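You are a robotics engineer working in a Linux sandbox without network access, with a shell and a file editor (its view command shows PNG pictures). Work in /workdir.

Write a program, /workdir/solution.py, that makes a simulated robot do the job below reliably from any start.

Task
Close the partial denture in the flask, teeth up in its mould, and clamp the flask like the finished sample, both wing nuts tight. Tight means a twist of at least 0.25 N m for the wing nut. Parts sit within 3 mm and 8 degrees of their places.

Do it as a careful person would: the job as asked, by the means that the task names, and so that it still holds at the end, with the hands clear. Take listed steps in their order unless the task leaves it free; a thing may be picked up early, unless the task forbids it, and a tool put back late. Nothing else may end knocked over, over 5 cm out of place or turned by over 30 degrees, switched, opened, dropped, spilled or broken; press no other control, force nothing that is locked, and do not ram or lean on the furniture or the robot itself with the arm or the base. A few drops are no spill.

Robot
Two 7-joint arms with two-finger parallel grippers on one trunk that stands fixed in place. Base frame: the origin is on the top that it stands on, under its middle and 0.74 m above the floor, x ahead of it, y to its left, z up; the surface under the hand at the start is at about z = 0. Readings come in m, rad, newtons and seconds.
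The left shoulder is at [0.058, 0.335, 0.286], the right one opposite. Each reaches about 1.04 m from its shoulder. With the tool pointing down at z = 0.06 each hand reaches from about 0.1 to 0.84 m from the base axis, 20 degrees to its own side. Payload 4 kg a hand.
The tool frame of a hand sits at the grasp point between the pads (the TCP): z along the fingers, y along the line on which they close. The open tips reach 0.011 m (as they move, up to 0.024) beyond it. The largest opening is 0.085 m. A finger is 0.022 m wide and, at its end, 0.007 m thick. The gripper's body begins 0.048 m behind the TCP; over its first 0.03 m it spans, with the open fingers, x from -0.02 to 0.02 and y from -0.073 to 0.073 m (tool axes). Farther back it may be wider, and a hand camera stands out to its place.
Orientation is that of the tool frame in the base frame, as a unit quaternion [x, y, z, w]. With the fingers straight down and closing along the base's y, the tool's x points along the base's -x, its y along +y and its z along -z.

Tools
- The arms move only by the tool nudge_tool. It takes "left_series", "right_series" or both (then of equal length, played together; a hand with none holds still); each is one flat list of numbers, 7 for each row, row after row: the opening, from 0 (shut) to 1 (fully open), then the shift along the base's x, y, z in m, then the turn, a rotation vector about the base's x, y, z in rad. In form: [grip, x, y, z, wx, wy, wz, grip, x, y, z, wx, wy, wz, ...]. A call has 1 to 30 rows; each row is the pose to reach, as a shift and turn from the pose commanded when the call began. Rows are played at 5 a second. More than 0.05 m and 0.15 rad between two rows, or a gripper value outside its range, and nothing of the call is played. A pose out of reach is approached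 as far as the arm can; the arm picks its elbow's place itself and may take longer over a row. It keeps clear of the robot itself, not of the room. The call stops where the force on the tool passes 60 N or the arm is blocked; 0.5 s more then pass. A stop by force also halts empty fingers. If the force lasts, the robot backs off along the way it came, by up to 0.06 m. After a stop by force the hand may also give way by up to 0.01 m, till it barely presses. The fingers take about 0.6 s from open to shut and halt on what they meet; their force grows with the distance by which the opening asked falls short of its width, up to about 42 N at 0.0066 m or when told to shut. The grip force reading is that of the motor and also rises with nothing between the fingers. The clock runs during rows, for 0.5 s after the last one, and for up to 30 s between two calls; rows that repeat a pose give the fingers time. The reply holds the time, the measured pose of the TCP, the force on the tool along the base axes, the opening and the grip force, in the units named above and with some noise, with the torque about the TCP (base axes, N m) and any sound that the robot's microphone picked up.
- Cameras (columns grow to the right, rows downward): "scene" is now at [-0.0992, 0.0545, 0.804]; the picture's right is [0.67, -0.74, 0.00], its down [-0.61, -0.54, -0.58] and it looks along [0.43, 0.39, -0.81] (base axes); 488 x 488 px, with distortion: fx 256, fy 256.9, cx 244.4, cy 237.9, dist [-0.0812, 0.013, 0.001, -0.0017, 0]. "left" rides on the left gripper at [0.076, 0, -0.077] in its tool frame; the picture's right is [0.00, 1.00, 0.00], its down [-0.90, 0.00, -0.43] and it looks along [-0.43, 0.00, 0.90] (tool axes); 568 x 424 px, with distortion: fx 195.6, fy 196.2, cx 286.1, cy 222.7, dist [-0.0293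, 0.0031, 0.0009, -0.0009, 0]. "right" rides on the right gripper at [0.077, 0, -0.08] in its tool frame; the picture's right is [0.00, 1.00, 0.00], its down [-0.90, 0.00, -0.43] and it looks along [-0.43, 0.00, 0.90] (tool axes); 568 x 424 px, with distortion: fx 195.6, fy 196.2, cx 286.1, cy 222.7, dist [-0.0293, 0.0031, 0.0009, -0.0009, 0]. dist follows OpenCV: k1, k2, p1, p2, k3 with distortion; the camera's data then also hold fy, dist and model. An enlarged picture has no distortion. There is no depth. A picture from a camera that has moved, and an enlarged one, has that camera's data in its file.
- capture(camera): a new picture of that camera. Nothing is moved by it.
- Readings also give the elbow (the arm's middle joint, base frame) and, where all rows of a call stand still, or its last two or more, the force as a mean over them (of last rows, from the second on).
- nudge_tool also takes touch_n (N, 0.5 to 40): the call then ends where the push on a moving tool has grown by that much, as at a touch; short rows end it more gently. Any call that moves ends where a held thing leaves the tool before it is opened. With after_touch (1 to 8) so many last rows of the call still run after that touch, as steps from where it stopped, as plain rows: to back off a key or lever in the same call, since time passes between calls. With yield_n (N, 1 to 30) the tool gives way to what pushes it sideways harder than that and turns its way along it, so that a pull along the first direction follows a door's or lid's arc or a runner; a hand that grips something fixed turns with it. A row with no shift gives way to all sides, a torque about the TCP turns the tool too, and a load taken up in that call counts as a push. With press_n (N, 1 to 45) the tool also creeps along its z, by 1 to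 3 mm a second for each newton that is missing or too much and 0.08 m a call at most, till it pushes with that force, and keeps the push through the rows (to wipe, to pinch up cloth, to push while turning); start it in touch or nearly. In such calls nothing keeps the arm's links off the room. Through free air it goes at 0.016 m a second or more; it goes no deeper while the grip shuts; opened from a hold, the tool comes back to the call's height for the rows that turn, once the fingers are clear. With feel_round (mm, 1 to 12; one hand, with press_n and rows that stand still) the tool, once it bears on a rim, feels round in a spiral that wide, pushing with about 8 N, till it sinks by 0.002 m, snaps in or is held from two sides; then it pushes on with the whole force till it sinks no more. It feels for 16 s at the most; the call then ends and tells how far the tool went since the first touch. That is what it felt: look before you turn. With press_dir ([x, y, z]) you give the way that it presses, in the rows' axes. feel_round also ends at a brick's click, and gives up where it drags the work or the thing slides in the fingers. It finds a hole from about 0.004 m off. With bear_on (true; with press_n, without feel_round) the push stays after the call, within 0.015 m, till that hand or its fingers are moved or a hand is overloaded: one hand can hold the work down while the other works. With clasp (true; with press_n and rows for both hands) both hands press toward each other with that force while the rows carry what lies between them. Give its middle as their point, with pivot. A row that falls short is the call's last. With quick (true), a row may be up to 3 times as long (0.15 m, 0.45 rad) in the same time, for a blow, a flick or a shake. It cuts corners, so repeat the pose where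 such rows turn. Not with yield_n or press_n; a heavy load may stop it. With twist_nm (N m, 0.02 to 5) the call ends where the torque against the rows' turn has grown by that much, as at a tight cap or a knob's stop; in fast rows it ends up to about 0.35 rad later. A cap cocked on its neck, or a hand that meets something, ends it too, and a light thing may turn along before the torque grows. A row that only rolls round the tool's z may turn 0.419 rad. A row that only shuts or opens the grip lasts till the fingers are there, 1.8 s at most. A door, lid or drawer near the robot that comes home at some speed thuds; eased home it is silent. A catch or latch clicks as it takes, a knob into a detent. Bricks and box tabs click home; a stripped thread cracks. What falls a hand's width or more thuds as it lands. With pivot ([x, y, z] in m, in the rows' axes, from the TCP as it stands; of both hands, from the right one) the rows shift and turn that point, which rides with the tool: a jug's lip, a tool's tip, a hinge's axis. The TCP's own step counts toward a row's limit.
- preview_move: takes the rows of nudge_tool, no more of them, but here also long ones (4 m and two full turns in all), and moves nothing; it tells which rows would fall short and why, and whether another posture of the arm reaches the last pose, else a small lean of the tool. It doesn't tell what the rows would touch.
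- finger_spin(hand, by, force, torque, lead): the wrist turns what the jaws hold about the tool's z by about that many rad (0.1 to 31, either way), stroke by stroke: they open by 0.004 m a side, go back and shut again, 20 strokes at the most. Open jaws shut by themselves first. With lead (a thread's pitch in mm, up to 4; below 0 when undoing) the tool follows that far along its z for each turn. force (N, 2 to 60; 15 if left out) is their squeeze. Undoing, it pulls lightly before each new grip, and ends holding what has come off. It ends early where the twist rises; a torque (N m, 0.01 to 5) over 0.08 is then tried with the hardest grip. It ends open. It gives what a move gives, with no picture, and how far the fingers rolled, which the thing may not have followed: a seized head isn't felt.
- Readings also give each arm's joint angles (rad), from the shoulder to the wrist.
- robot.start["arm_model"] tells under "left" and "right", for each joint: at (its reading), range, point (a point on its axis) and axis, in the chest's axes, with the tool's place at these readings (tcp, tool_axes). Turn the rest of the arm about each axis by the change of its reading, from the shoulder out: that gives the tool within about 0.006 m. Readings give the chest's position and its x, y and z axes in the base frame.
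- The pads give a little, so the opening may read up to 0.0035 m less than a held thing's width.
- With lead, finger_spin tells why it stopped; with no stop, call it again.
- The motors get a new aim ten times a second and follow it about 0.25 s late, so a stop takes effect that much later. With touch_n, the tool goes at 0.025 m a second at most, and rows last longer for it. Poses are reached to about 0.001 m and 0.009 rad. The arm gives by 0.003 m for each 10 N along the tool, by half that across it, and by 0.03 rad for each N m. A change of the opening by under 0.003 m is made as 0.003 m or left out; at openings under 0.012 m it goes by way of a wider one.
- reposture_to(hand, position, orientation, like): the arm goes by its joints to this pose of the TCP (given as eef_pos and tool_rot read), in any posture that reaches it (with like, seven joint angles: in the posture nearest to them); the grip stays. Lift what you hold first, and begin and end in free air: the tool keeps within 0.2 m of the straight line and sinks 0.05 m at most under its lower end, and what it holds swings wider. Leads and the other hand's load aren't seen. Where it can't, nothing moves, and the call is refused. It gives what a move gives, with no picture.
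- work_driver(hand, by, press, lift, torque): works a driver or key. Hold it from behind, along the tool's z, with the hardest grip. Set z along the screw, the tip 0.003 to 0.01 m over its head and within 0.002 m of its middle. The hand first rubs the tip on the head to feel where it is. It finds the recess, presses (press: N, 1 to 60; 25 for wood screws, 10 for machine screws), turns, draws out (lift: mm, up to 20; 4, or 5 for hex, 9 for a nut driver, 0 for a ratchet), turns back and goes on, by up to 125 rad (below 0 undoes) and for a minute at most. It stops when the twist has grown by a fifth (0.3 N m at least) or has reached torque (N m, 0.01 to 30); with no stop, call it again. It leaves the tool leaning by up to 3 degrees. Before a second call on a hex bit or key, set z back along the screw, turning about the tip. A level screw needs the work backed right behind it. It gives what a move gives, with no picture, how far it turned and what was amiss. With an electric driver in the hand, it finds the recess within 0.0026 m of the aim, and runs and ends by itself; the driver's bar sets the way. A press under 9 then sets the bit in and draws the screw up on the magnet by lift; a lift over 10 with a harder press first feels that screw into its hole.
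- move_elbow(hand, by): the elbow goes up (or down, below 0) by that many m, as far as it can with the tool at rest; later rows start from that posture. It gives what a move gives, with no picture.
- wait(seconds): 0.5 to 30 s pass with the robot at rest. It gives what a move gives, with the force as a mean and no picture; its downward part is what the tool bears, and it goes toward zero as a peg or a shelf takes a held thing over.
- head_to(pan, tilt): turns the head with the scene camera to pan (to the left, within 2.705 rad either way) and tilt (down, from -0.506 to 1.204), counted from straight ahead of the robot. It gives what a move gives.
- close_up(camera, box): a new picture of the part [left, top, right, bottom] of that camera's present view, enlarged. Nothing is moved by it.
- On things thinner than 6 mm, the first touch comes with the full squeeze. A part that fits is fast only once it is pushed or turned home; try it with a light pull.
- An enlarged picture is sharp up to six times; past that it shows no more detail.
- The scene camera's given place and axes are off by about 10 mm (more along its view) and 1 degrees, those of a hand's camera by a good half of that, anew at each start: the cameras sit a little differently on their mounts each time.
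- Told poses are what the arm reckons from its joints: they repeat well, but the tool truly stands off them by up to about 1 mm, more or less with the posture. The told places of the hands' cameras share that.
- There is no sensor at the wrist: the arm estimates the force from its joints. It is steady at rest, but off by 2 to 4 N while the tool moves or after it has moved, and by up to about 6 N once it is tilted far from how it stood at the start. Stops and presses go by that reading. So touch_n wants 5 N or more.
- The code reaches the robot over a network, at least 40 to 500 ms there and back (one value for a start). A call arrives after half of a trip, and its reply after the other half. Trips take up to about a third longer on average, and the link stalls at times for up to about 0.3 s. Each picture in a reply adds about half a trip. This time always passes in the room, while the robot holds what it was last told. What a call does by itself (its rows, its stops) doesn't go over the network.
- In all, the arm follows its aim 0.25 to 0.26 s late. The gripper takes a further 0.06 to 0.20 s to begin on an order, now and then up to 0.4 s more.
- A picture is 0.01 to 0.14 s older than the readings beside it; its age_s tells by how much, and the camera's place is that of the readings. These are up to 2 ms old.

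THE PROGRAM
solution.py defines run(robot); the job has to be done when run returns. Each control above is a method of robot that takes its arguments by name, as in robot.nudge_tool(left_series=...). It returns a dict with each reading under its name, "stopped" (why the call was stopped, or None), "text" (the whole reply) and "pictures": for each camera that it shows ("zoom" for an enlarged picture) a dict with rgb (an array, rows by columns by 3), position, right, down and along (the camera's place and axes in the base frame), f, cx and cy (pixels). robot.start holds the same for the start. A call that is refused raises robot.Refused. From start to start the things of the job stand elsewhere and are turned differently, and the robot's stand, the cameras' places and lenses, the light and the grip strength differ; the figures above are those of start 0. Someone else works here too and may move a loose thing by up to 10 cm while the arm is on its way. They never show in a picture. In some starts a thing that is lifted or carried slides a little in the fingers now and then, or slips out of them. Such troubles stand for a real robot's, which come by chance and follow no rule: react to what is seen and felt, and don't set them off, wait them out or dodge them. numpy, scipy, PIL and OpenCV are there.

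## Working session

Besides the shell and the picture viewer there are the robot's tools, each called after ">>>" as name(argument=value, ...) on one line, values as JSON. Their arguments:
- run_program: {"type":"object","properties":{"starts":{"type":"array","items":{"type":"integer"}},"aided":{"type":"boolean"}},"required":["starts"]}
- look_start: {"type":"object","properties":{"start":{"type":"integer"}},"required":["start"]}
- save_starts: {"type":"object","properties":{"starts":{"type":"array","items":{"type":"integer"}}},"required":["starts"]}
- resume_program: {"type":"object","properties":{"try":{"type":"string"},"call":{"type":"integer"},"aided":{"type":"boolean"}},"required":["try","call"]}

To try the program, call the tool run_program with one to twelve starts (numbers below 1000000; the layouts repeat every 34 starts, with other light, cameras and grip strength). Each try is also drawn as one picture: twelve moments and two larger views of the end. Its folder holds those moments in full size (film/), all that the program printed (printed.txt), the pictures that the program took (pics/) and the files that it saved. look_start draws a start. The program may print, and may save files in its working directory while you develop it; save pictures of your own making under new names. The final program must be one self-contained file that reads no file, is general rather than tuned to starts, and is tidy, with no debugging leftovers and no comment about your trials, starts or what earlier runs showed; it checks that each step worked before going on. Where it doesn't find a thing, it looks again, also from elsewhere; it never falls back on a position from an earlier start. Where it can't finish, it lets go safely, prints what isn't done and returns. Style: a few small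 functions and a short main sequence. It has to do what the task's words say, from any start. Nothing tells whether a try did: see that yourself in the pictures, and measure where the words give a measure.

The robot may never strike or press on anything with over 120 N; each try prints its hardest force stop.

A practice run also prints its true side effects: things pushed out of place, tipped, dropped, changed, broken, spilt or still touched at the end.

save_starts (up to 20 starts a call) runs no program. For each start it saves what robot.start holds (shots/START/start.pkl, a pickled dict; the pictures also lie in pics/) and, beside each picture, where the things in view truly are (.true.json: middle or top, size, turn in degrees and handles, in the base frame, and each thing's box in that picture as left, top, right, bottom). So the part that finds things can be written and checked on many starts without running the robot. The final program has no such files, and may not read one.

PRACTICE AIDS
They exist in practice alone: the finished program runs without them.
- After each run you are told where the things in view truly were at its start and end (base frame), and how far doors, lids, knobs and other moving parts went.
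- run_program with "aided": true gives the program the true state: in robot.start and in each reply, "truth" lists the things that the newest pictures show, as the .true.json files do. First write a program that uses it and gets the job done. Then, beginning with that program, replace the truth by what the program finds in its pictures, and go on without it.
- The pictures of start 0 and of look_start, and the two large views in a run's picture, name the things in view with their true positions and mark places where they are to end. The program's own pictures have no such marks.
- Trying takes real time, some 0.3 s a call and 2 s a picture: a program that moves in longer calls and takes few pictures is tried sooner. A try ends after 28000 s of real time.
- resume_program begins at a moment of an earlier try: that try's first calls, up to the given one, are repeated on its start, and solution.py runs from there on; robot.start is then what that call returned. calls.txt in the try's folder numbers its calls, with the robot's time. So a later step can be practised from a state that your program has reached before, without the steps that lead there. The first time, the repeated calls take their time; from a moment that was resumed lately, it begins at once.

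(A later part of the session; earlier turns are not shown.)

```bash
cd /workdir; sed -n '148,500p' dev/layouts.txt | sed -e 's/\[0.148, 0.08, 0.094\]//; s/\[0.078, 0.056, 0.0[0-9]*\]//; s/\[0.036, 0.015, 0.015\]//; s/\[0.142, 0.022, 0.01\]//; s/\[0.04, 0.017, 0.021\]//; s/\[0.0, 0.0[0-9]*\]//' | grep -v t-shirt | awk '/^---/{printf "\n%s\n",$0;next}{gsub(/ +/," "); printf "%s|",$0}' | sed 's/flask //g; s/partial //g; s/pressure //g; s/finished //g; s/, 0\.0[0-9]*\]/]/g'
```

```text
--- 12 [0.4199, 0.4657, 0.35] [0.3726, 0.0514, 0.296] [0.763, 0.951]
 clamp [0.347, 0.722] -138.0 0 | lower half [0.428, 0.242] 123.0 0 | denture [0.462, 0.358] -166.0 0 | ring [0.484, 0.478] -34.0 0 | lid [0.372, 0.504] 115.0 0 | bar [0.252, 0.311] 61.0 0 | wing nut [0.326, 0.592] -142.0 90 | wing nut [0.289, 0.459] -155.0 90 |
--- 13 [0.4546, -0.0657, 0.3794] [0.4196, -0.574, 0.3376] [-1.026, 1.018]
 clamp [0.191, -0.438] -149.0 0 | lower half [0.344, -0.32] -160.0 0 | denture [0.221, -0.61] 31.0 0 | ring [0.289, -0.528] 18.0 0 | lid [0.116, -0.217] 135.0 0 | bar [0.21, -0.189] -39.0 0 | wing nut [0.367, -0.436] -127.0 90 | wing nut [0.396, -0.538] -84.0 90 | sample sign [0.482, -0.112] [0.16, 0.05, 0.162] -45.0 0 [0.0, 0.162] | sample [0.4, -0.194] [0.156, 0.08] -30.0 0 | pumice tub [0.28, 0.124] [0.1, 0.1, 0.1] -25.0 0 [0.0, 0.1] | gauze box [0.662, -0.243] [0.11, 0.06] -54.0 0 |
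--- 14 [0.4121, 0.4325, 0.3682] [0.3747, 0.0344, 0.3236] [0.642, 0.944]
 clamp [0.433, 0.522] -119.0 0 | lower half [0.477, 0.279] 92.0 0 | denture [0.577, 0.644] -73.0 0 | ring [0.561, 0.736] -102.0 0 | lid [0.187, 0.312] 151.0 0 | bar [0.282, 0.324] 104.0 0 | wing nut [0.297, 0.65] 141.0 90 | wing nut [0.539, 0.498] -71.0 90 | sample [0.154, 0.47] [0.156, 0.08] 105.0 0 |
--- 15 [0.0657, 0.802, 0.3111] [0.4539, 0.0776, 0.3236] [0.885, 1.004]
 clamp [0.264, 0.529] 121.0 0 | lower half [0.387, 0.331] -55.0 0 | denture [0.431, 0.646] 148.0 0 | ring [0.384, 0.722] -87.0 0 | lid [0.239, 0.346] -165.0 0 | bar [0.149, 0.444] 84.0 0 | wing nut [0.256, 0.728] -146.0 90 | wing nut [0.176, 0.746] 131.0 90 | gauze box [-0.146, 0.74] [0.11, 0.06] 81.0 0 | sample [0.004, 0.52] [0.156, 0.08] 105.0 0 | sample sign [-0.111, 0.52] [0.16, 0.05, 0.162] 90.0 0 [0.0, 0.162] |
--- 16 [0.4135, 0.54, 0.3021] [0.3749, 0.0318, 0.3111] [0.627, 0.74]
 clamp [0.463, 0.277] -65.0 0 | lower half [0.486, 0.424] 179.0 0 | denture [0.397, 0.743] 9.0 0 | ring [0.378, 0.647] -63.0 0 | lid [0.347, 0.43] -91.0 0 | bar [0.244, 0.454] 113.0 0 | wing nut [0.482, 0.665] -60.0 90 | wing nut [0.27, 0.67] 151.0 90 | sample [0.104, 0.52] [0.156, 0.08] 105.0 0 |
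--- 17 [0.4594, -0.0235, 0.369] [0.374, -0.5038, 0.3419] [-0.337, 1.059]
 clamp [0.334, -0.379] 60.0 0 | lower half [0.007, -0.193] 57.0 0 | denture [0.254, -0.19] -156.0 0 | ring [0.433, -0.48] 90.0 0 | lid [0.309, -0.036] 133.0 0 | bar [0.196, -0.258] -59.0 0 | wing nut [0.207, -0.517] -109.0 90 | wing nut [0.203, -0.418] 100.0 90 | sample sign [0.517, -0.077] [0.16, 0.05, 0.162] -45.0 0 [0.0, 0.162] | sample [0.436, -0.158] [0.156, 0.08] -30.0 0 | pumice tub [0.315, 0.16] [0.1, 0.1, 0.1] -25.0 0 [0.0, 0.1] |
--- 18 [0.1676, 0.6629, 0.3505] [0.3749, 0.028, 0.3058] [0.878, 0.815]
 clamp [0.267, 0.514] 6.0 0 | lower half [0.415, 0.602] 180.0 0 | denture [0.19, 0.678] -22.0 0 | ring [0.471, 0.466] 99.0 0 | lid [0.451, 0.251] 141.0 0 | bar [0.331, 0.354] 80.0 0 | wing nut [0.132, 0.668] -147.0 90 | wing nut [0.356, 0.742] 50.0 90 | sample [0.104, 0.52] [0.156, 0.08] 105.0 0 | sample sign [-0.011, 0.52] [0.16, 0.05, 0.162] 90.0 0 [0.0, 0.162] | gauze box [-0.046, 0.74] [0.11, 0.06] 81.0 0 |
--- 19 [0.3879, 0.4927, 0.3486] [0.4506, 0.0889, 0.2839] [0.672, 0.862]
 clamp [0.377, 0.49] 103.0 0 | lower half [0.477, 0.192] -91.0 0 | denture [0.278, 0.578] 74.0 0 | ring [0.371, 0.307] 105.0 0 | lid [0.499, 0.404] 77.0 0 | bar [0.271, 0.375] 91.0 0 | wing nut [0.306, 0.637] 73.0 90 | wing nut [0.263, 0.702] -106.0 90 | sample [0.104, 0.52] [0.156, 0.08] 105.0 0 |
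--- 20 [0.4537, -0.0742, 0.3799] [0.4093, -0.6311, 0.3108] [-0.264, 1.201]
 clamp [0.031, -0.16] 114.0 0 | lower half [0.036, 0.206] 69.0 0 | denture [0.114, 0.072] -88.0 0 | ring [0.183, -0.153] -69.0 0 | lid [0.176, -0.012] 177.0 0 | bar [0.278, 0.046] -113.0 0 | wing nut [0.22, -0.308] 41.0 90 | wing nut [-0.043, -0.37] -94.0 90 | sample sign [0.511, -0.12] [0.16, 0.05, 0.162] -90.0 0 [0.0, 0.162] | sample [0.396, -0.12] [0.156, 0.08] -75.0 0 | gauze box [0.546, -0.34] [0.11, 0.06] -99.0 0 | pumice tub [0.536, 0.19] [0.1, 0.1, 0.1] -70.0 0 [0.0, 0.1] |
--- 21 [0.4072, 0.6088, 0.3198] [0.3744, 0.0382, 0.2892] [0.632, 1.058]
 clamp [0.441, 0.506] -81.0 0 | lower half [0.357, 0.325] 51.0 0 | denture [0.479, 0.34] -129.0 0 | ring [0.384, 0.679] 61.0 0 | lid [0.246, 0.532] -57.0 0 | bar [0.219, 0.332] 75.0 0 | wing nut [0.498, 0.678] -127.0 90 | wing nut [0.197, 0.659] 105.0 90 | sample [0.104, 0.52] [0.156, 0.08] 105.0 0 |
--- 22 [0.3797, 0.4885, 0.3264] [0.3708, 0.0595, 0.2502] [0.621, 0.883]
 clamp [0.398, 0.558] -1.0 0 | lower half [0.247, 0.505] -44.0 0 | denture [0.503, 0.324] 154.0 0 | ring [0.34, 0.791] -85.0 0 | lid [0.378, 0.357] -54.0 0 | bar [0.243, 0.341] 61.0 0 | wing nut [0.514, 0.497] 93.0 90 | wing nut [0.256, 0.689] -69.0 90 | sample [0.104, 0.52] [0.156, 0.08] 105.0 0 |
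--- 23 [0.4589, -0.0245, 0.38] [0.403, -0.4986, 0.3477] [-0.197, 1.201]
 clamp [0.12, -0.156] 66.0 0 | lower half [0.119, 0.077] -173.0 0 | denture [-0.005, -0.269] -54.0 0 | ring [0.206, -0.345] 177.0 0 | lid [0.078, 0.207] -99.0 0 | bar [0.228, 0.014] -113.0 0 | wing nut [0.23, -0.26] 160.0 90 | wing nut [0.009, -0.211] -40.0 90 | sample sign [0.511, -0.12] [0.16, 0.05, 0.162] -90.0 0 [0.0, 0.162] | sample [0.396, -0.12] [0.156, 0.08] -75.0 0 | gauze box [0.546, -0.34] [0.11, 0.06] -99.0 0 | pumice tub [0.536, 0.19] [0.1, 0.1, 0.1] -70.0 0 [0.0, 0.1] |
--- 24 [0.4098, 0.6309, 0.2818] [0.37, 0.0679, 0.3806] [0.726, 0.99]
 clamp [0.455, 0.496] 175.0 0 | lower half [0.501, 0.355] 90.0 0 | denture [0.245, 0.595] -137.0 0 | ring [0.342, 0.691] -105.0 0 | lid [0.394, 0.378] 154.0 0 | bar [0.256, 0.436] 77.0 0 | wing nut [0.343, 0.599] 127.0 90 | wing nut [0.21, 0.65] -24.0 90 | sample [0.104, 0.52] [0.156, 0.08] 105.0 0 |
--- 25 [0.0623, 0.6765, 0.3092] [0.3743, 0.0435, 0.3514] [1.129, 1.077]
 clamp [0.285, 0.562] -7.0 0 | lower half [0.233, 0.329] -1.0 0 | denture [0.162, 0.561] -46.0 0 | ring [0.084, 0.665] 155.0 0 | lid [0.235, 0.434] 10.0 0 | bar [0.146, 0.357] 86.0 0 | wing nut [0.36, 0.683] 126.0 90 | wing nut [0.112, 0.554] 100.0 90 | sample [-0.046, 0.57] [0.156, 0.08] 105.0 0 | sample sign [-0.161, 0.57] [0.16, 0.05, 0.162] 90.0 0 [0.0, 0.162] | gauze box [-0.196, 0.79] [0.11, 0.06] 81.0 0 |
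--- 26 [0.4213, 0.4642, 0.3332] [0.3765, 0.0207, 0.338] [0.539, 0.941]
 clamp [0.358, 0.47] 95.0 0 | lower half [0.479, 0.351] 35.0 0 | denture [0.272, 0.561] -153.0 0 | ring [0.473, 0.667] 161.0 0 | lid [0.167, 0.314] 4.0 0 | bar [0.362, 0.281] 127.0 0 | wing nut [0.4, 0.596] 21.0 90 | wing nut [0.272, 0.692] 164.0 90 | sample [0.104, 0.52] [0.156, 0.08] 105.0 0 |
--- 27 [0.4579, -0.0394, 0.3741] [0.4271, -0.574, 0.3624] [-0.045, 1.152]
 clamp [0.159, -0.102] -84.0 0 | lower half [0.012, 0.12] -127.0 0 | denture [0.039, -0.074] 96.0 0 | ring [0.04, -0.217] -19.0 0 | lid [0.152, 0.04] -146.0 0 | bar [0.272, 0.021] -102.0 0 | wing nut [0.271, -0.231] 42.0 90 | wing nut [0.241, -0.328] 54.0 90 | sample sign [0.511, -0.12] [0.16, 0.05, 0.162] -90.0 0 [0.0, 0.162] | sample [0.396, -0.12] [0.156, 0.08] -75.0 0 | pumice tub [0.536, 0.19] [0.1, 0.1, 0.1] -70.0 0 [0.0, 0.1] | gauze box [0.546, -0.34] [0.11, 0.06] -99.0 0 |
--- 28 [0.1721, 0.6612, 0.3235] [0.3759, 0.0039, 0.3656] [0.822, 0.941]
 clamp [0.441, 0.294] -78.0 0 | lower half [0.241, 0.571] -24.0 0 | denture [0.476, 0.791] 143.0 0 | ring [0.467, 0.604] 93.0 0 | lid [0.386, 0.455] -69.0 0 | bar [0.293, 0.302] 132.0 0 | wing nut [0.494, 0.449] 75.0 90 | wing nut [0.378, 0.735] 83.0 90 | sample [0.104, 0.52] [0.156, 0.08] 105.0 0 | sample sign [-0.011, 0.52] [0.16, 0.05, 0.162] 90.0 0 [0.0, 0.162] | gauze box [-0.046, 0.74] [0.11, 0.06] 81.0 0 |
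--- 29 [0.3893, 0.4916, 0.3752] [0.3721, 0.0612, 0.2941] [0.654, 0.757]
 clamp [0.443, 0.579] 11.0 0 | lower half [0.419, 0.255] -79.0 0 | denture [0.483, 0.353] 140.0 0 | ring [0.297, 0.588] 10.0 0 | lid [0.363, 0.429] -70.0 0 | bar [0.289, 0.322] 94.0 0 | wing nut [0.257, 0.758] 48.0 90 | wing nut [0.208, 0.478] 175.0 90 | sample [0.104, 0.52] [0.156, 0.08] 105.0 0 |
--- 30 [0.455, -0.0675, 0.3778] [0.4142, -0.4707, 0.3741] [-0.229, 1.237]
 clamp [0.157, -0.154] 7.0 0 | lower half [0.054, 0.114] -40.0 0 | denture [0.283, -0.286] -132.0 0 | ring [-0.014, -0.151] 90.0 0 | lid [0.156, 0.0] -110.0 0 | bar [0.294, 0.053] -113.0 0 | wing nut [0.278, -0.176] 42.0 90 | wing nut [0.139, -0.345] -110.0 90 | sample sign [0.511, -0.12] [0.16, 0.05, 0.162] -90.0 0 [0.0, 0.162] | sample [0.396, -0.12] [0.156, 0.08] -75.0 0 | gauze box [0.546, -0.34] [0.11, 0.06] -99.0 0 | pumice tub [0.536, 0.19] [0.1, 0.1, 0.1] -70.0 0 [0.0, 0.1] |
--- 31 [0.1677, 0.6628, 0.3499] [0.3754, 0.0249, 0.3599] [0.929, 1.073]
 clamp [0.259, 0.503] 94.0 0 | lower half [0.378, 0.482] 145.0 0 | denture [0.2, 0.618] -133.0 0 | ring [0.126, 0.768] 73.0 0 | lid [0.335, 0.298] -11.0 0 | bar [0.138, 0.403] 95.0 0 | wing nut [0.308, 0.703] -89.0 90 | wing nut [0.337, 0.627] -108.0 90 | sample [0.004, 0.52] [0.156, 0.08] 105.0 0 | sample sign [-0.111, 0.52] [0.16, 0.05, 0.162] 90.0 0 [0.0, 0.162] |
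--- 32 [0.4578, 0.5443, 0.3447] [0.3721, 0.0573, 0.2876] [0.897, 1.14]
 clamp [0.121, 0.639] -132.0 0 | lower half [0.329, 0.363] -72.0 0 | denture [0.366, 0.579] 163.0 0 | ring [0.33, 0.493] 112.0 0 | lid [0.009, 0.212] 34.0 0 | bar [0.209, 0.366] 90.0 0 | wing nut [0.322, 0.706] -146.0 90 | wing nut [0.128, 0.445] -166.0 90 |
--- 33 [0.3893, 0.4278, 0.2948] [0.3738, 0.0453, 0.3359] [0.742, 0.915]
 clamp [0.484, 0.32] 112.0 0 | lower half [0.498, 0.496] -163.0 0 | denture [0.311, 0.638] 11.0 0 | ring [0.361, 0.524] 3.0 0 | lid [0.348, 0.339] -80.0 0 | bar [0.236, 0.45] 123.0 0 | wing nut [0.404, 0.443] 156.0 90 | wing nut [0.222, 0.624] -74.0 90 | sample [0.104, 0.52] [0.156, 0.08] 105.0 0 |
```

```bash
cd /workdir; cat > dev/mont.py <<'E'
import sys,cv2,numpy as np
def mont(files,out,cols,scale=1.0,labels=None):
    ims=[cv2.imread(f) if isinstance(f,str) else f for f in files]
    ims=[cv2.resize(i,None,fx=scale,fy=scale,interpolation=cv2.INTER_AREA if scale<1 else cv2.INTER_CUBIC) for i in ims]
    h=max(i.shape[0] for i in ims); w=max(i.shape[1] for i in ims)
    rows=(len(ims)+cols-1)//cols
    M=np.zeros((rows*h,cols*w,3),np.uint8)
    for k,i in enumerate(ims):
        r,c=divmod(k,cols); M[r*h:r*h+i.shape[0],c*w:c*w+i.shape[1]]=i
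        if labels: cv2.putText(M,str(labels[k]),(c*w+4,r*h+16),0,0.5,(0,255,255),1)
    cv2.imwrite(out,M)
if __name__=='__main__':
    out=sys.argv[1]; cols=int(sys.argv[2]); sc=float(sys.argv[3]); mont(sys.argv[4:],out,cols,sc,[f.split('/')[-1] for f in sys.argv[4:]])
E
python3 -c "
import sys; sys.path.insert(0,'dev')
from mont import mont
mont([f'shots/{s}/pics/000_scene.png' for s in range(12)],'dev/m1.png',4,1,list(range(12)))
mont([f'shots/{s}/pics/000_scene.png' for s in range(12,24)],'dev/m2.png',4,1,list(range(12,24)))
mont([f'shots/{s}/pics/000_scene.png' for s in range(24,34)],'dev/m3.png',4,1,list(range(24,34)))
"
```

```text
(no output)
```

View /workdir/dev/m1.png

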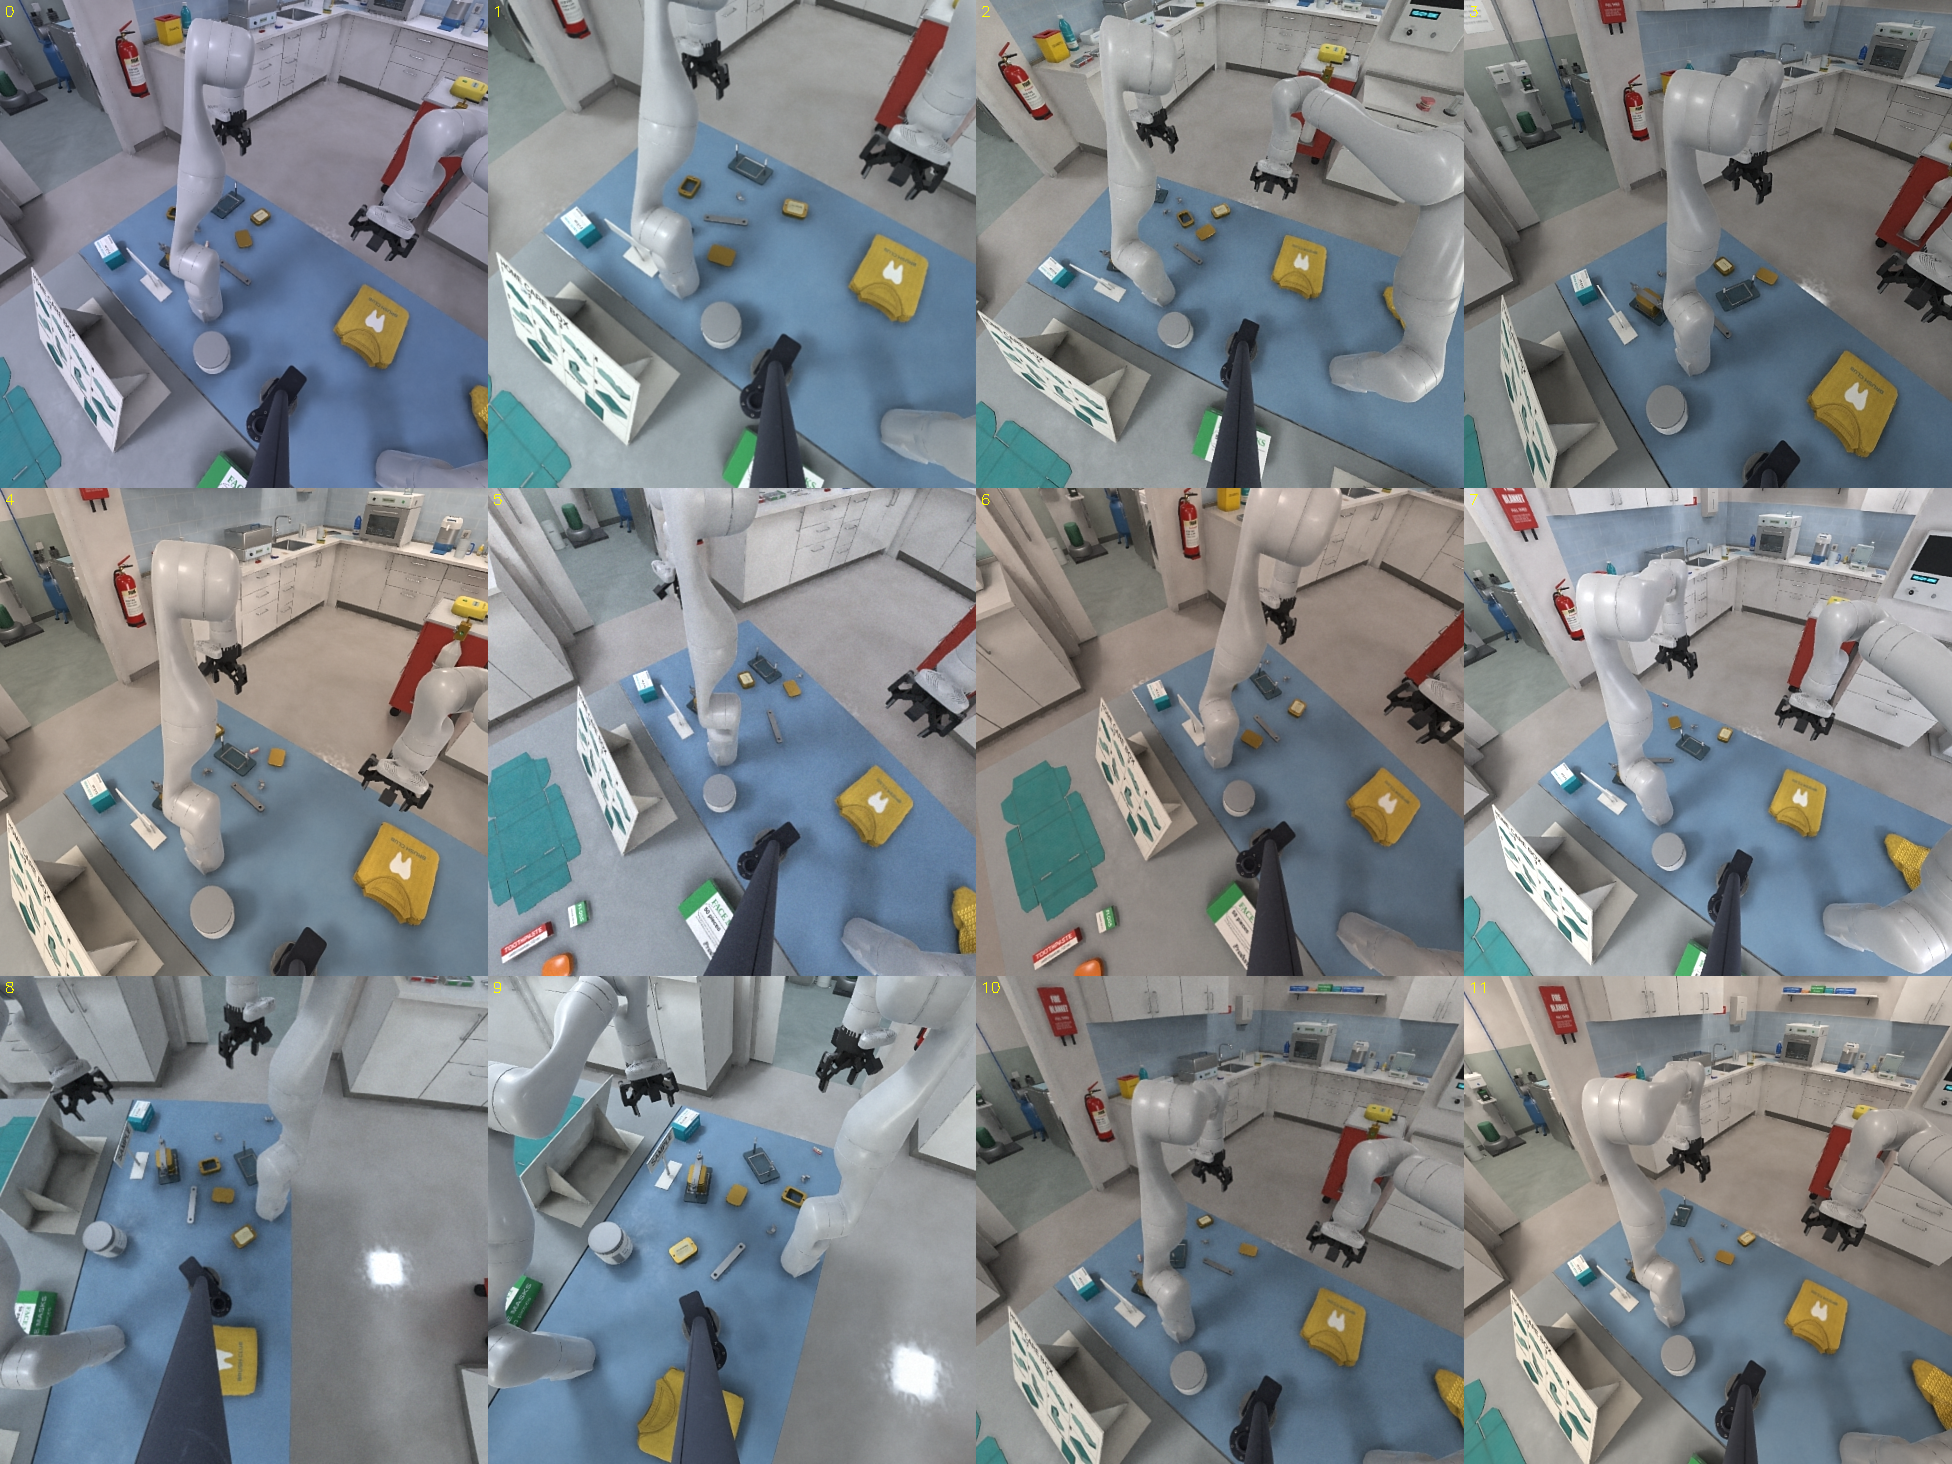

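View /workdir/dev/m2.png

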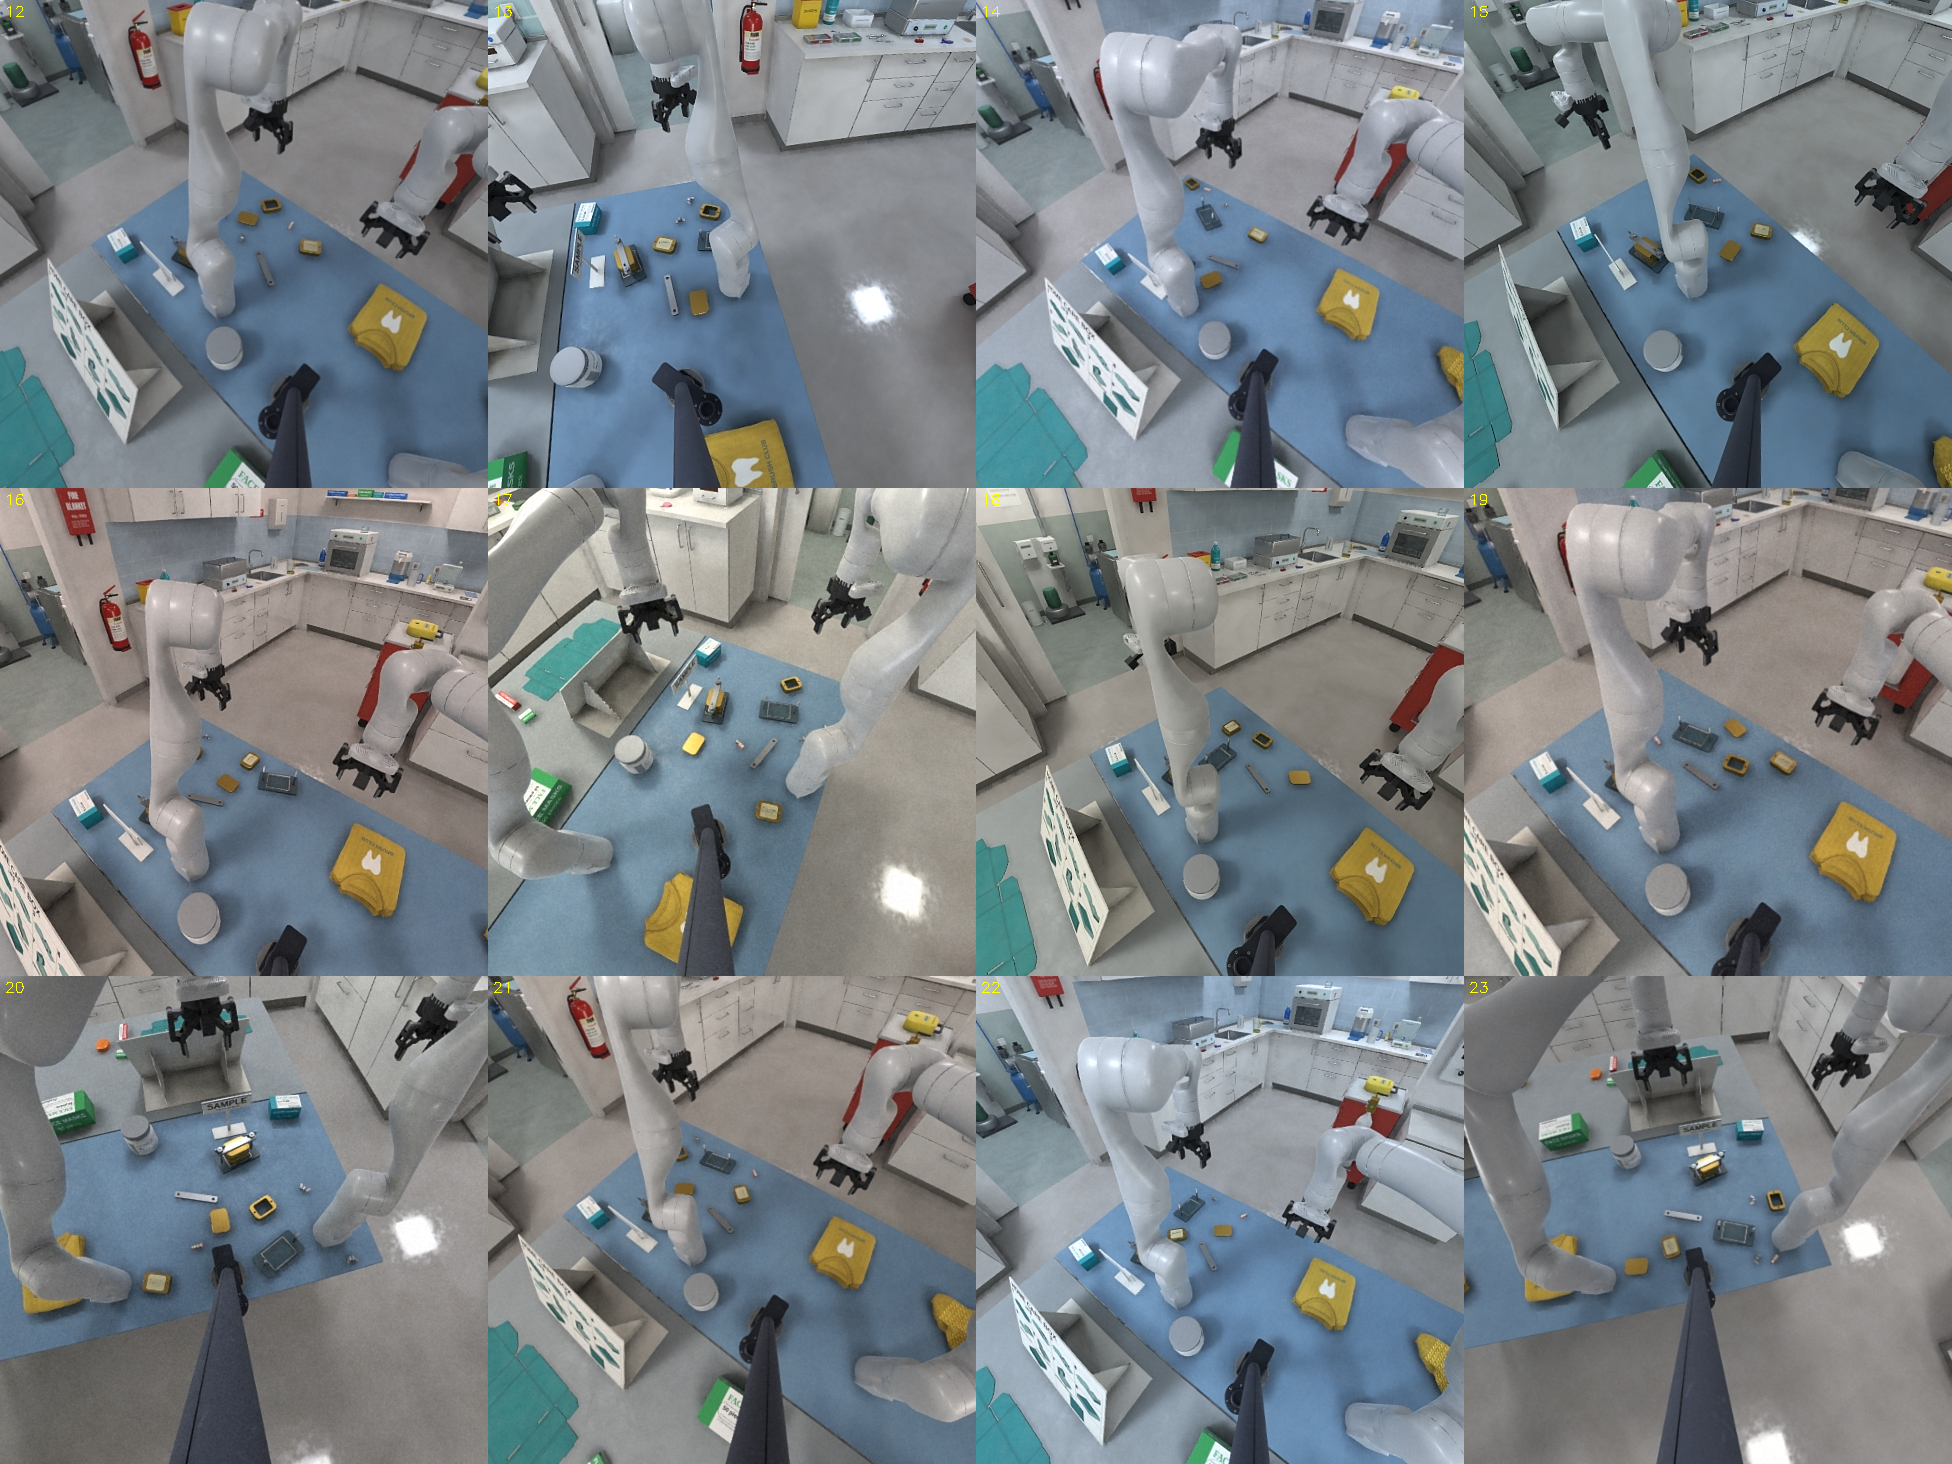

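```bash
cd /workdir; cat > solution.py <<'E'
import numpy as np, os, pickle, json
from scipy.spatial.transform import Rotation as Rot

def down(yaw, tilt=0.0):
    # tool pointing down, turned by yaw; tilt about the tool's y
    return Rot.from_euler('z', yaw) * Rot.from_quat([0,1,0,0]) * Rot.from_euler('y', tilt)

def run(robot):
    print(os.getcwd(), os.listdir('.'), os.path.exists('/workdir/dev'))
    print(robot.start.keys())
    print(robot.start.get('truth'))
    things = {'clamp':(0.429,0.599,0.03),'lower':(0.467,0.446,0.02),'denture':(0.223,0.511,0.008),'ring':(0.246,0.714,0.012),
      'lid':(0.338,0.425,0.008),'bar':(0.211,0.355,0.005),'nut1':(0.254,0.597,0.009),'nut2':(0.353,0.73,0.009),'sample':(0.104,0.52,0.06)}
    cam=np.array([0.076,0,-0.077]); along=np.array([-0.43,0,0.903])
    for n,p in things.items():
        for yaw,tilt in ((0,0.44),(0.0,-0.3)):
            R=down(yaw,tilt)
            d=0.24 if n in('clamp','sample','bar') else 0.22
            tcp=np.array(p)-R.apply(cam+along*d)
            try:
                r=robot.reposture_to(hand='left',position=tcp.tolist(),orientation=R.as_quat().tolist())
            except robot.Refused as e:
                print(n,'refused',e); continue
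            print(n,tcp,r['text'])
            w=90 if n in('clamp','sample','bar') else 45
            r=robot.close_up(camera='left',box=[286-w,222-w*0.75,286+w,222+w*0.75])
            print(r['text'], {k:(v if k!='rgb' else v.shape) for k,v in r['pictures']['zoom'].items()})
E
```

```text
(no output)
```

>>> run_program(starts=[0], aided=true)

```text
start 0: the program ran to its end; ended at 55 s after 33 calls; force stops 0; side effects: none; picture: runs/004_start0/film.png
truly, at the start (base frame, m): flask clamp middle [0.429, 0.599, 0.047], turned 1.0 degrees; lower flask half middle [0.467, 0.446, 0.016], turned 173.0 degrees; partial denture middle [0.223, 0.511, 0.008], turned -144.0 degrees; flask ring middle [0.246, 0.714, 0.012], turned -63.0 degrees; flask lid middle [0.338, 0.425, 0.008], turned 58.0 degrees; pressure bar middle [0.211, 0.355, 0.005], turned 92.0 degrees; wing nut middle [0.254, 0.597, 0.009], turned 69.0 degrees; wing nut middle [0.353, 0.73, 0.009], turned 139.0 degrees; folded yellow t-shirt middle [0.352, -0.105, 0.031], turned 91.0 degrees; folded yellow t-shirt middle [0.349, -0.109, 0.01], turned 89.0 degrees; finished sample middle [0.104, 0.52, 0.049], turned 105.0 degrees
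truly, at the end (base frame, m): flask clamp middle [0.429, 0.599, 0.047], turned 1.0 degrees; lower flask half middle [0.467, 0.446, 0.016], turned 173.0 degrees; partial denture middle [0.223, 0.511, 0.008], turned -144.0 degrees; flask ring middle [0.246, 0.714, 0.012], turned -63.0 degrees; flask lid middle [0.338, 0.425, 0.008], turned 58.0 degrees; pressure bar middle [0.211, 0.355, 0.005], turned 92.0 degrees; wing nut middle [0.254, 0.597, 0.009], turned 69.0 degrees; wing nut middle [0.353, 0.73, 0.009], turned 139.0 degrees; sample sign middle [-0.011, 0.52, 0.081], turned 90.0 degrees; finished sample middle [0.104, 0.52, 0.049], turned 105.0 degrees; gauze box middle [-0.046, 0.74, 0.03], turned 81.0 degrees; folded yellow t-shirt middle [0.352, -0.105, 0.031], turned 91.0 degrees; folded yellow t-shirt middle [0.349, -0.109, 0.01], turned 89.0 degrees; pumice tub middle [-0.036, 0.21, 0.05], turned 110.0 degrees
48]
6.23 times; it has an f, cx and cy of its own {'position': array([0.2034, 0.7302, 0.1718]), 'right': array([-2.5e-03,  1.0e+00,  5.0e-04]), 'down': array([0.7362, 0.0015, 0.6768]), 'along': array([ 0.6768,  0.0021, -0.7362]), 'f': 1217.7, 'cx': 284.5, 'cy': 215.1, 'age_s': 0.064, 'rgb': (421, 568, 3)}
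sample [0.13890302 0.52       0.19799746] t: 48.7
left_eef_pos: [0.1384, 0.5203, 0.1981]
left_tool_rot: [0.0, 0.976, -0.003, -0.218]
left_wrist_force: [-0.6, -0.3, -1.4]
left_ft_torque: [-0.05, 0.0, -0.37]
left_width: 0.0851
left_gripper_force: 0.1
left_joint angles: [-0.332, 0.154, 0.469, 2.224, 0.269, 1.112, -2.496]
left_elbow: [0.122, 0.3581, 0.701]
right_eef_pos: [0.3745, 0.0356, 0.3064]
right_tool_rot: [0.0, 1.0, 0.0, 0.0]
right_wrist_force: [0.2, -0.3, 0.1]
right_ft_torque: [0.04, 0.02, -0.01]
right_width: 0.0851
right_gripper_force: 0.0
right_joint angles: [0.871, 0.421, 0.021, 1.321, -0.009, 1.398, 2.292]
right_elbow: [0.175, -0.2019, 0.6702]
chest position: [0.0001, -0.0, 0.2858]
chest axes: [[1.0, 0.0, 0.0], [0.0, 1.0, 0.0], [0.0, 0.0, 1.0]]
head pan, tilt: [0.731, 0.948]
3.10 times; it has an f, cx and cy of its own {'position': array([0.102 , 0.5208, 0.3005]), 'right': array([-0.0018,  1.    , -0.0038]), 'down': array([1.    , 0.0018, 0.0041]), 'along': array([ 0.0041, -0.0038, -1.    ]), 'f': 605.6, 'cx': 283.9, 'cy': 213.1, 'age_s': 0.09, 'rgb': (421, 568, 3)}
sample [0.03672476 0.52       0.18544146] t: 54.5
left_eef_pos: [0.0366, 0.5206, 0.1859]
left_tool_rot: [0.001, 0.988, 0.001, 0.151]
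left_wrist_force: [-1.0, 0.1, 0.2]
left_ft_torque: [-0.04, -0.23, 0.12]
left_width: 0.0851
left_gripper_force: 0.0
left_joint angles: [-1.506, -0.009, 0.623, 2.379, -0.309, 0.958, -0.808]
left_elbow: [0.053, 0.33, 0.7069]
right_eef_pos: [0.3745, 0.0357, 0.3064]
right_tool_rot: [0.0, 1.0, 0.0, 0.0]
right_wrist_force: [0.2, -0.2, 0.0]
right_ft_torque: [0.03, 0.02, 0.0]
right_width: 0.0851
right_gripper_force: 0.1
right_joint angles: [0.871, 0.421, 0.021, 1.321, -0.009, 1.398, 2.292]
right_elbow: [0.175, -0.2019, 0.6702]
chest position: [0.0001, -0.0, 0.2858]
chest axes: [[1.0, 0.0, 0.0], [0.0, 1.0, 0.0], [0.0, 0.0, 1.0]]
head pan, tilt: [0.731, 0.948]
3.10 times; it has an f, cx and cy of its own {'position': array([-0.0595,  0.5209,  0.237 ]), 'right': array([0.0022, 1.    , 0.0021]), 'down': array([ 0.733 , -0.0031,  0.6803]), 'along': array([ 6.803e-01,  1.000e-04, -7.330e-01]), 'f': 605.6, 'cx': 283.9, 'cy': 213.1, 'age_s': 0.073, 'rgb': (421, 568, 3)}
```

```bash
cd /workdir; ls runs/004_start0 runs/004_start0/pics; head -c 2500 runs/004_start0/printed.txt; cat runs/004_start0/calls.txt | cut -c1-200; grep refused runs/004_start0/printed.txt; python3 dev/mont.py dev/m1.png 3 1 runs/004_start0/pics/*zoom*.png
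```

```text
runs/004_start0:
calls.txt
film
film.png
pics
printed.txt
solution.py

runs/004_start0/pics:
000_left.json
000_left.png
000_right.json
000_right.png
000_scene.json
000_scene.png
002_zoom.json
002_zoom.png
005_zoom.json
005_zoom.png
007_zoom.json
007_zoom.png
010_zoom.json
010_zoom.png
012_zoom.json
012_zoom.png
016_zoom.json
016_zoom.png
018_zoom.json
018_zoom.png
021_zoom.json
021_zoom.png
024_zoom.json
024_zoom.png
028_zoom.json
028_zoom.png
030_zoom.json
030_zoom.png
033_zoom.json
033_zoom.png
035_zoom.json
035_zoom.png
038_zoom.json
038_zoom.png
041_zoom.json
041_zoom.png
/workdir/runs/004_start0 ['.link', 'solution.py', 'printed.txt', 'pics'] True
dict_keys(['stopped', 'text', 't', 'left_eef_pos', 'left_tool_rot', 'left_wrist_force', 'left_ft_torque', 'left_width', 'left_gripper_force', 'left_joint angles', 'left_elbow', 'right_eef_pos', 'right_tool_rot', 'right_wrist_force', 'right_ft_torque', 'right_width', 'right_gripper_force', 'right_joint angles', 'right_elbow', 'chest position', 'chest axes', 'head pan, tilt', 'truth', 'pictures', 'arm_model'])
[{'name': 'flask clamp', 'centre': [0.429, 0.599, 0.047], 'size': [0.148, 0.08, 0.094], 'yaw': 1.0, 'tilt': 0, 'foot_top_z': [0.0, 0.094]}, {'name': 'lower flask half', 'centre': [0.467, 0.446, 0.016], 'size': [0.078, 0.056, 0.032], 'yaw': 173.0, 'tilt': 0, 'foot_top_z': [0.0, 0.032]}, {'name': 'partial denture', 'centre': [0.223, 0.511, 0.008], 'size': [0.036, 0.015, 0.015], 'yaw': -144.0, 'tilt': 0, 'foot_top_z': [0.0, 0.015]}, {'name': 'flask ring', 'centre': [0.246, 0.714, 0.012], 'size': [0.078, 0.056, 0.024], 'yaw': -63.0, 'tilt': 0, 'foot_top_z': [0.0, 0.024]}, {'name': 'flask lid', 'centre': [0.338, 0.425, 0.008], 'size': [0.078, 0.056, 0.015], 'yaw': 58.0, 'tilt': 0, 'foot_top_z': [0.0, 0.015]}, {'name':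 'pressure bar', 'centre': [0.211, 0.355, 0.005], 'size': [0.142, 0.022, 0.01], 'yaw': 92.0, 'tilt': 0, 'foot_top_z': [0.0, 0.01]}, {'name': 'wing nut', 'centre': [0.254, 0.597, 0.009], 'size': [0.04, 0.017, 0.021], 'yaw': 69.0, 'tilt': 90, 'foot_top_z': [0.0, 0.017]}, {'name': 'wing nut', 'centre': [0.353, 0.73, 0.009], 'size': [0.04, 0.017, 0.021], 'yaw': 139.0, 'tilt': 90, 'foot_top_z': [0.0, 0.017]}, {'name': 'folded yellow t-shirt', 'centre': [0.352, -0.105, 0.031], 'size': [0.189, 0.229, 0.021], 'yaw': 91.0, 'tilt': 0, 'foot_top_z': [0.018, 0.043]}, {'name': 'folded yellow t-shirt', 'centre': [0.349, -0.109, 0.01], 'size': [0.189, 0.229, 0.021], 'yaw': 89.0, 'tilt': 0, 'foot_top_z': [-0.002, 0.022]}, {'name': 'finished sample', 'centre': [0.104, 0.52, 0.049], 'size': [0.156, 0.08, 0.098], 'yaw': 105.0, 'tilt': 0, 'foot_top_z': [0.0, 0.098]}]
clamp [0.46390302 0.599      0.16799746] t: 1.9
left_eef_pos: [0.4637, 0.5989, 0.1682]
left_tool_rot: [-0.002, 0.976, 0.0, -0.22]
left_wrist_force: [-1.9, -0.5, 0.2]
left_ft_torque: [0.21, -0.15, -0.14]
left_width: 0.0851
left_gripper_force: 0.1
left_joint angles: [-0.176, 0.883, 0.632, 1.155, -0.195, 1.576, -2.412]
left_elbow: [0.382, 0.3939, 0.5501]
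right_eef_pos: [0.3746, 0.0356, 0.3065]
right_tool_rot: [0.0, 1.0, 0.001, 1 1.9 s reposture_to
2 2.0 s close_up
3 5.5 s reposture_to
4 5.7 s close_up
5 9.3 s reposture_to
6 9.5 s close_up
7 14.0 s reposture_to
8 14.1 s close_up
9 16.9 s reposture_to
10 17.0 s close_up
11 19.3 s reposture_to
12 19.4 s close_up
13 23.1 s reposture_to
14 23.2 s close_up
15 28.4 s reposture_to
16 28.5 s close_up
17 30.6 s reposture_to
18 30.8 s close_up
19 33.8 s reposture_to
20 33.9 s close_up
21 37.5 s reposture_to
22 37.6 s close_up
23 41.9 s reposture_to
24 42.0 s close_up
25 44.9 s reposture_to
26 45.0 s close_up
27 48.7 s reposture_to
28 48.8 s close_up
29 54.5 s reposture_to
30 54.6 s close_up
denture refused it found no way there; nothing moved
lid refused it found no way there; nothing moved
bar refused it found no way there; nothing moved
```

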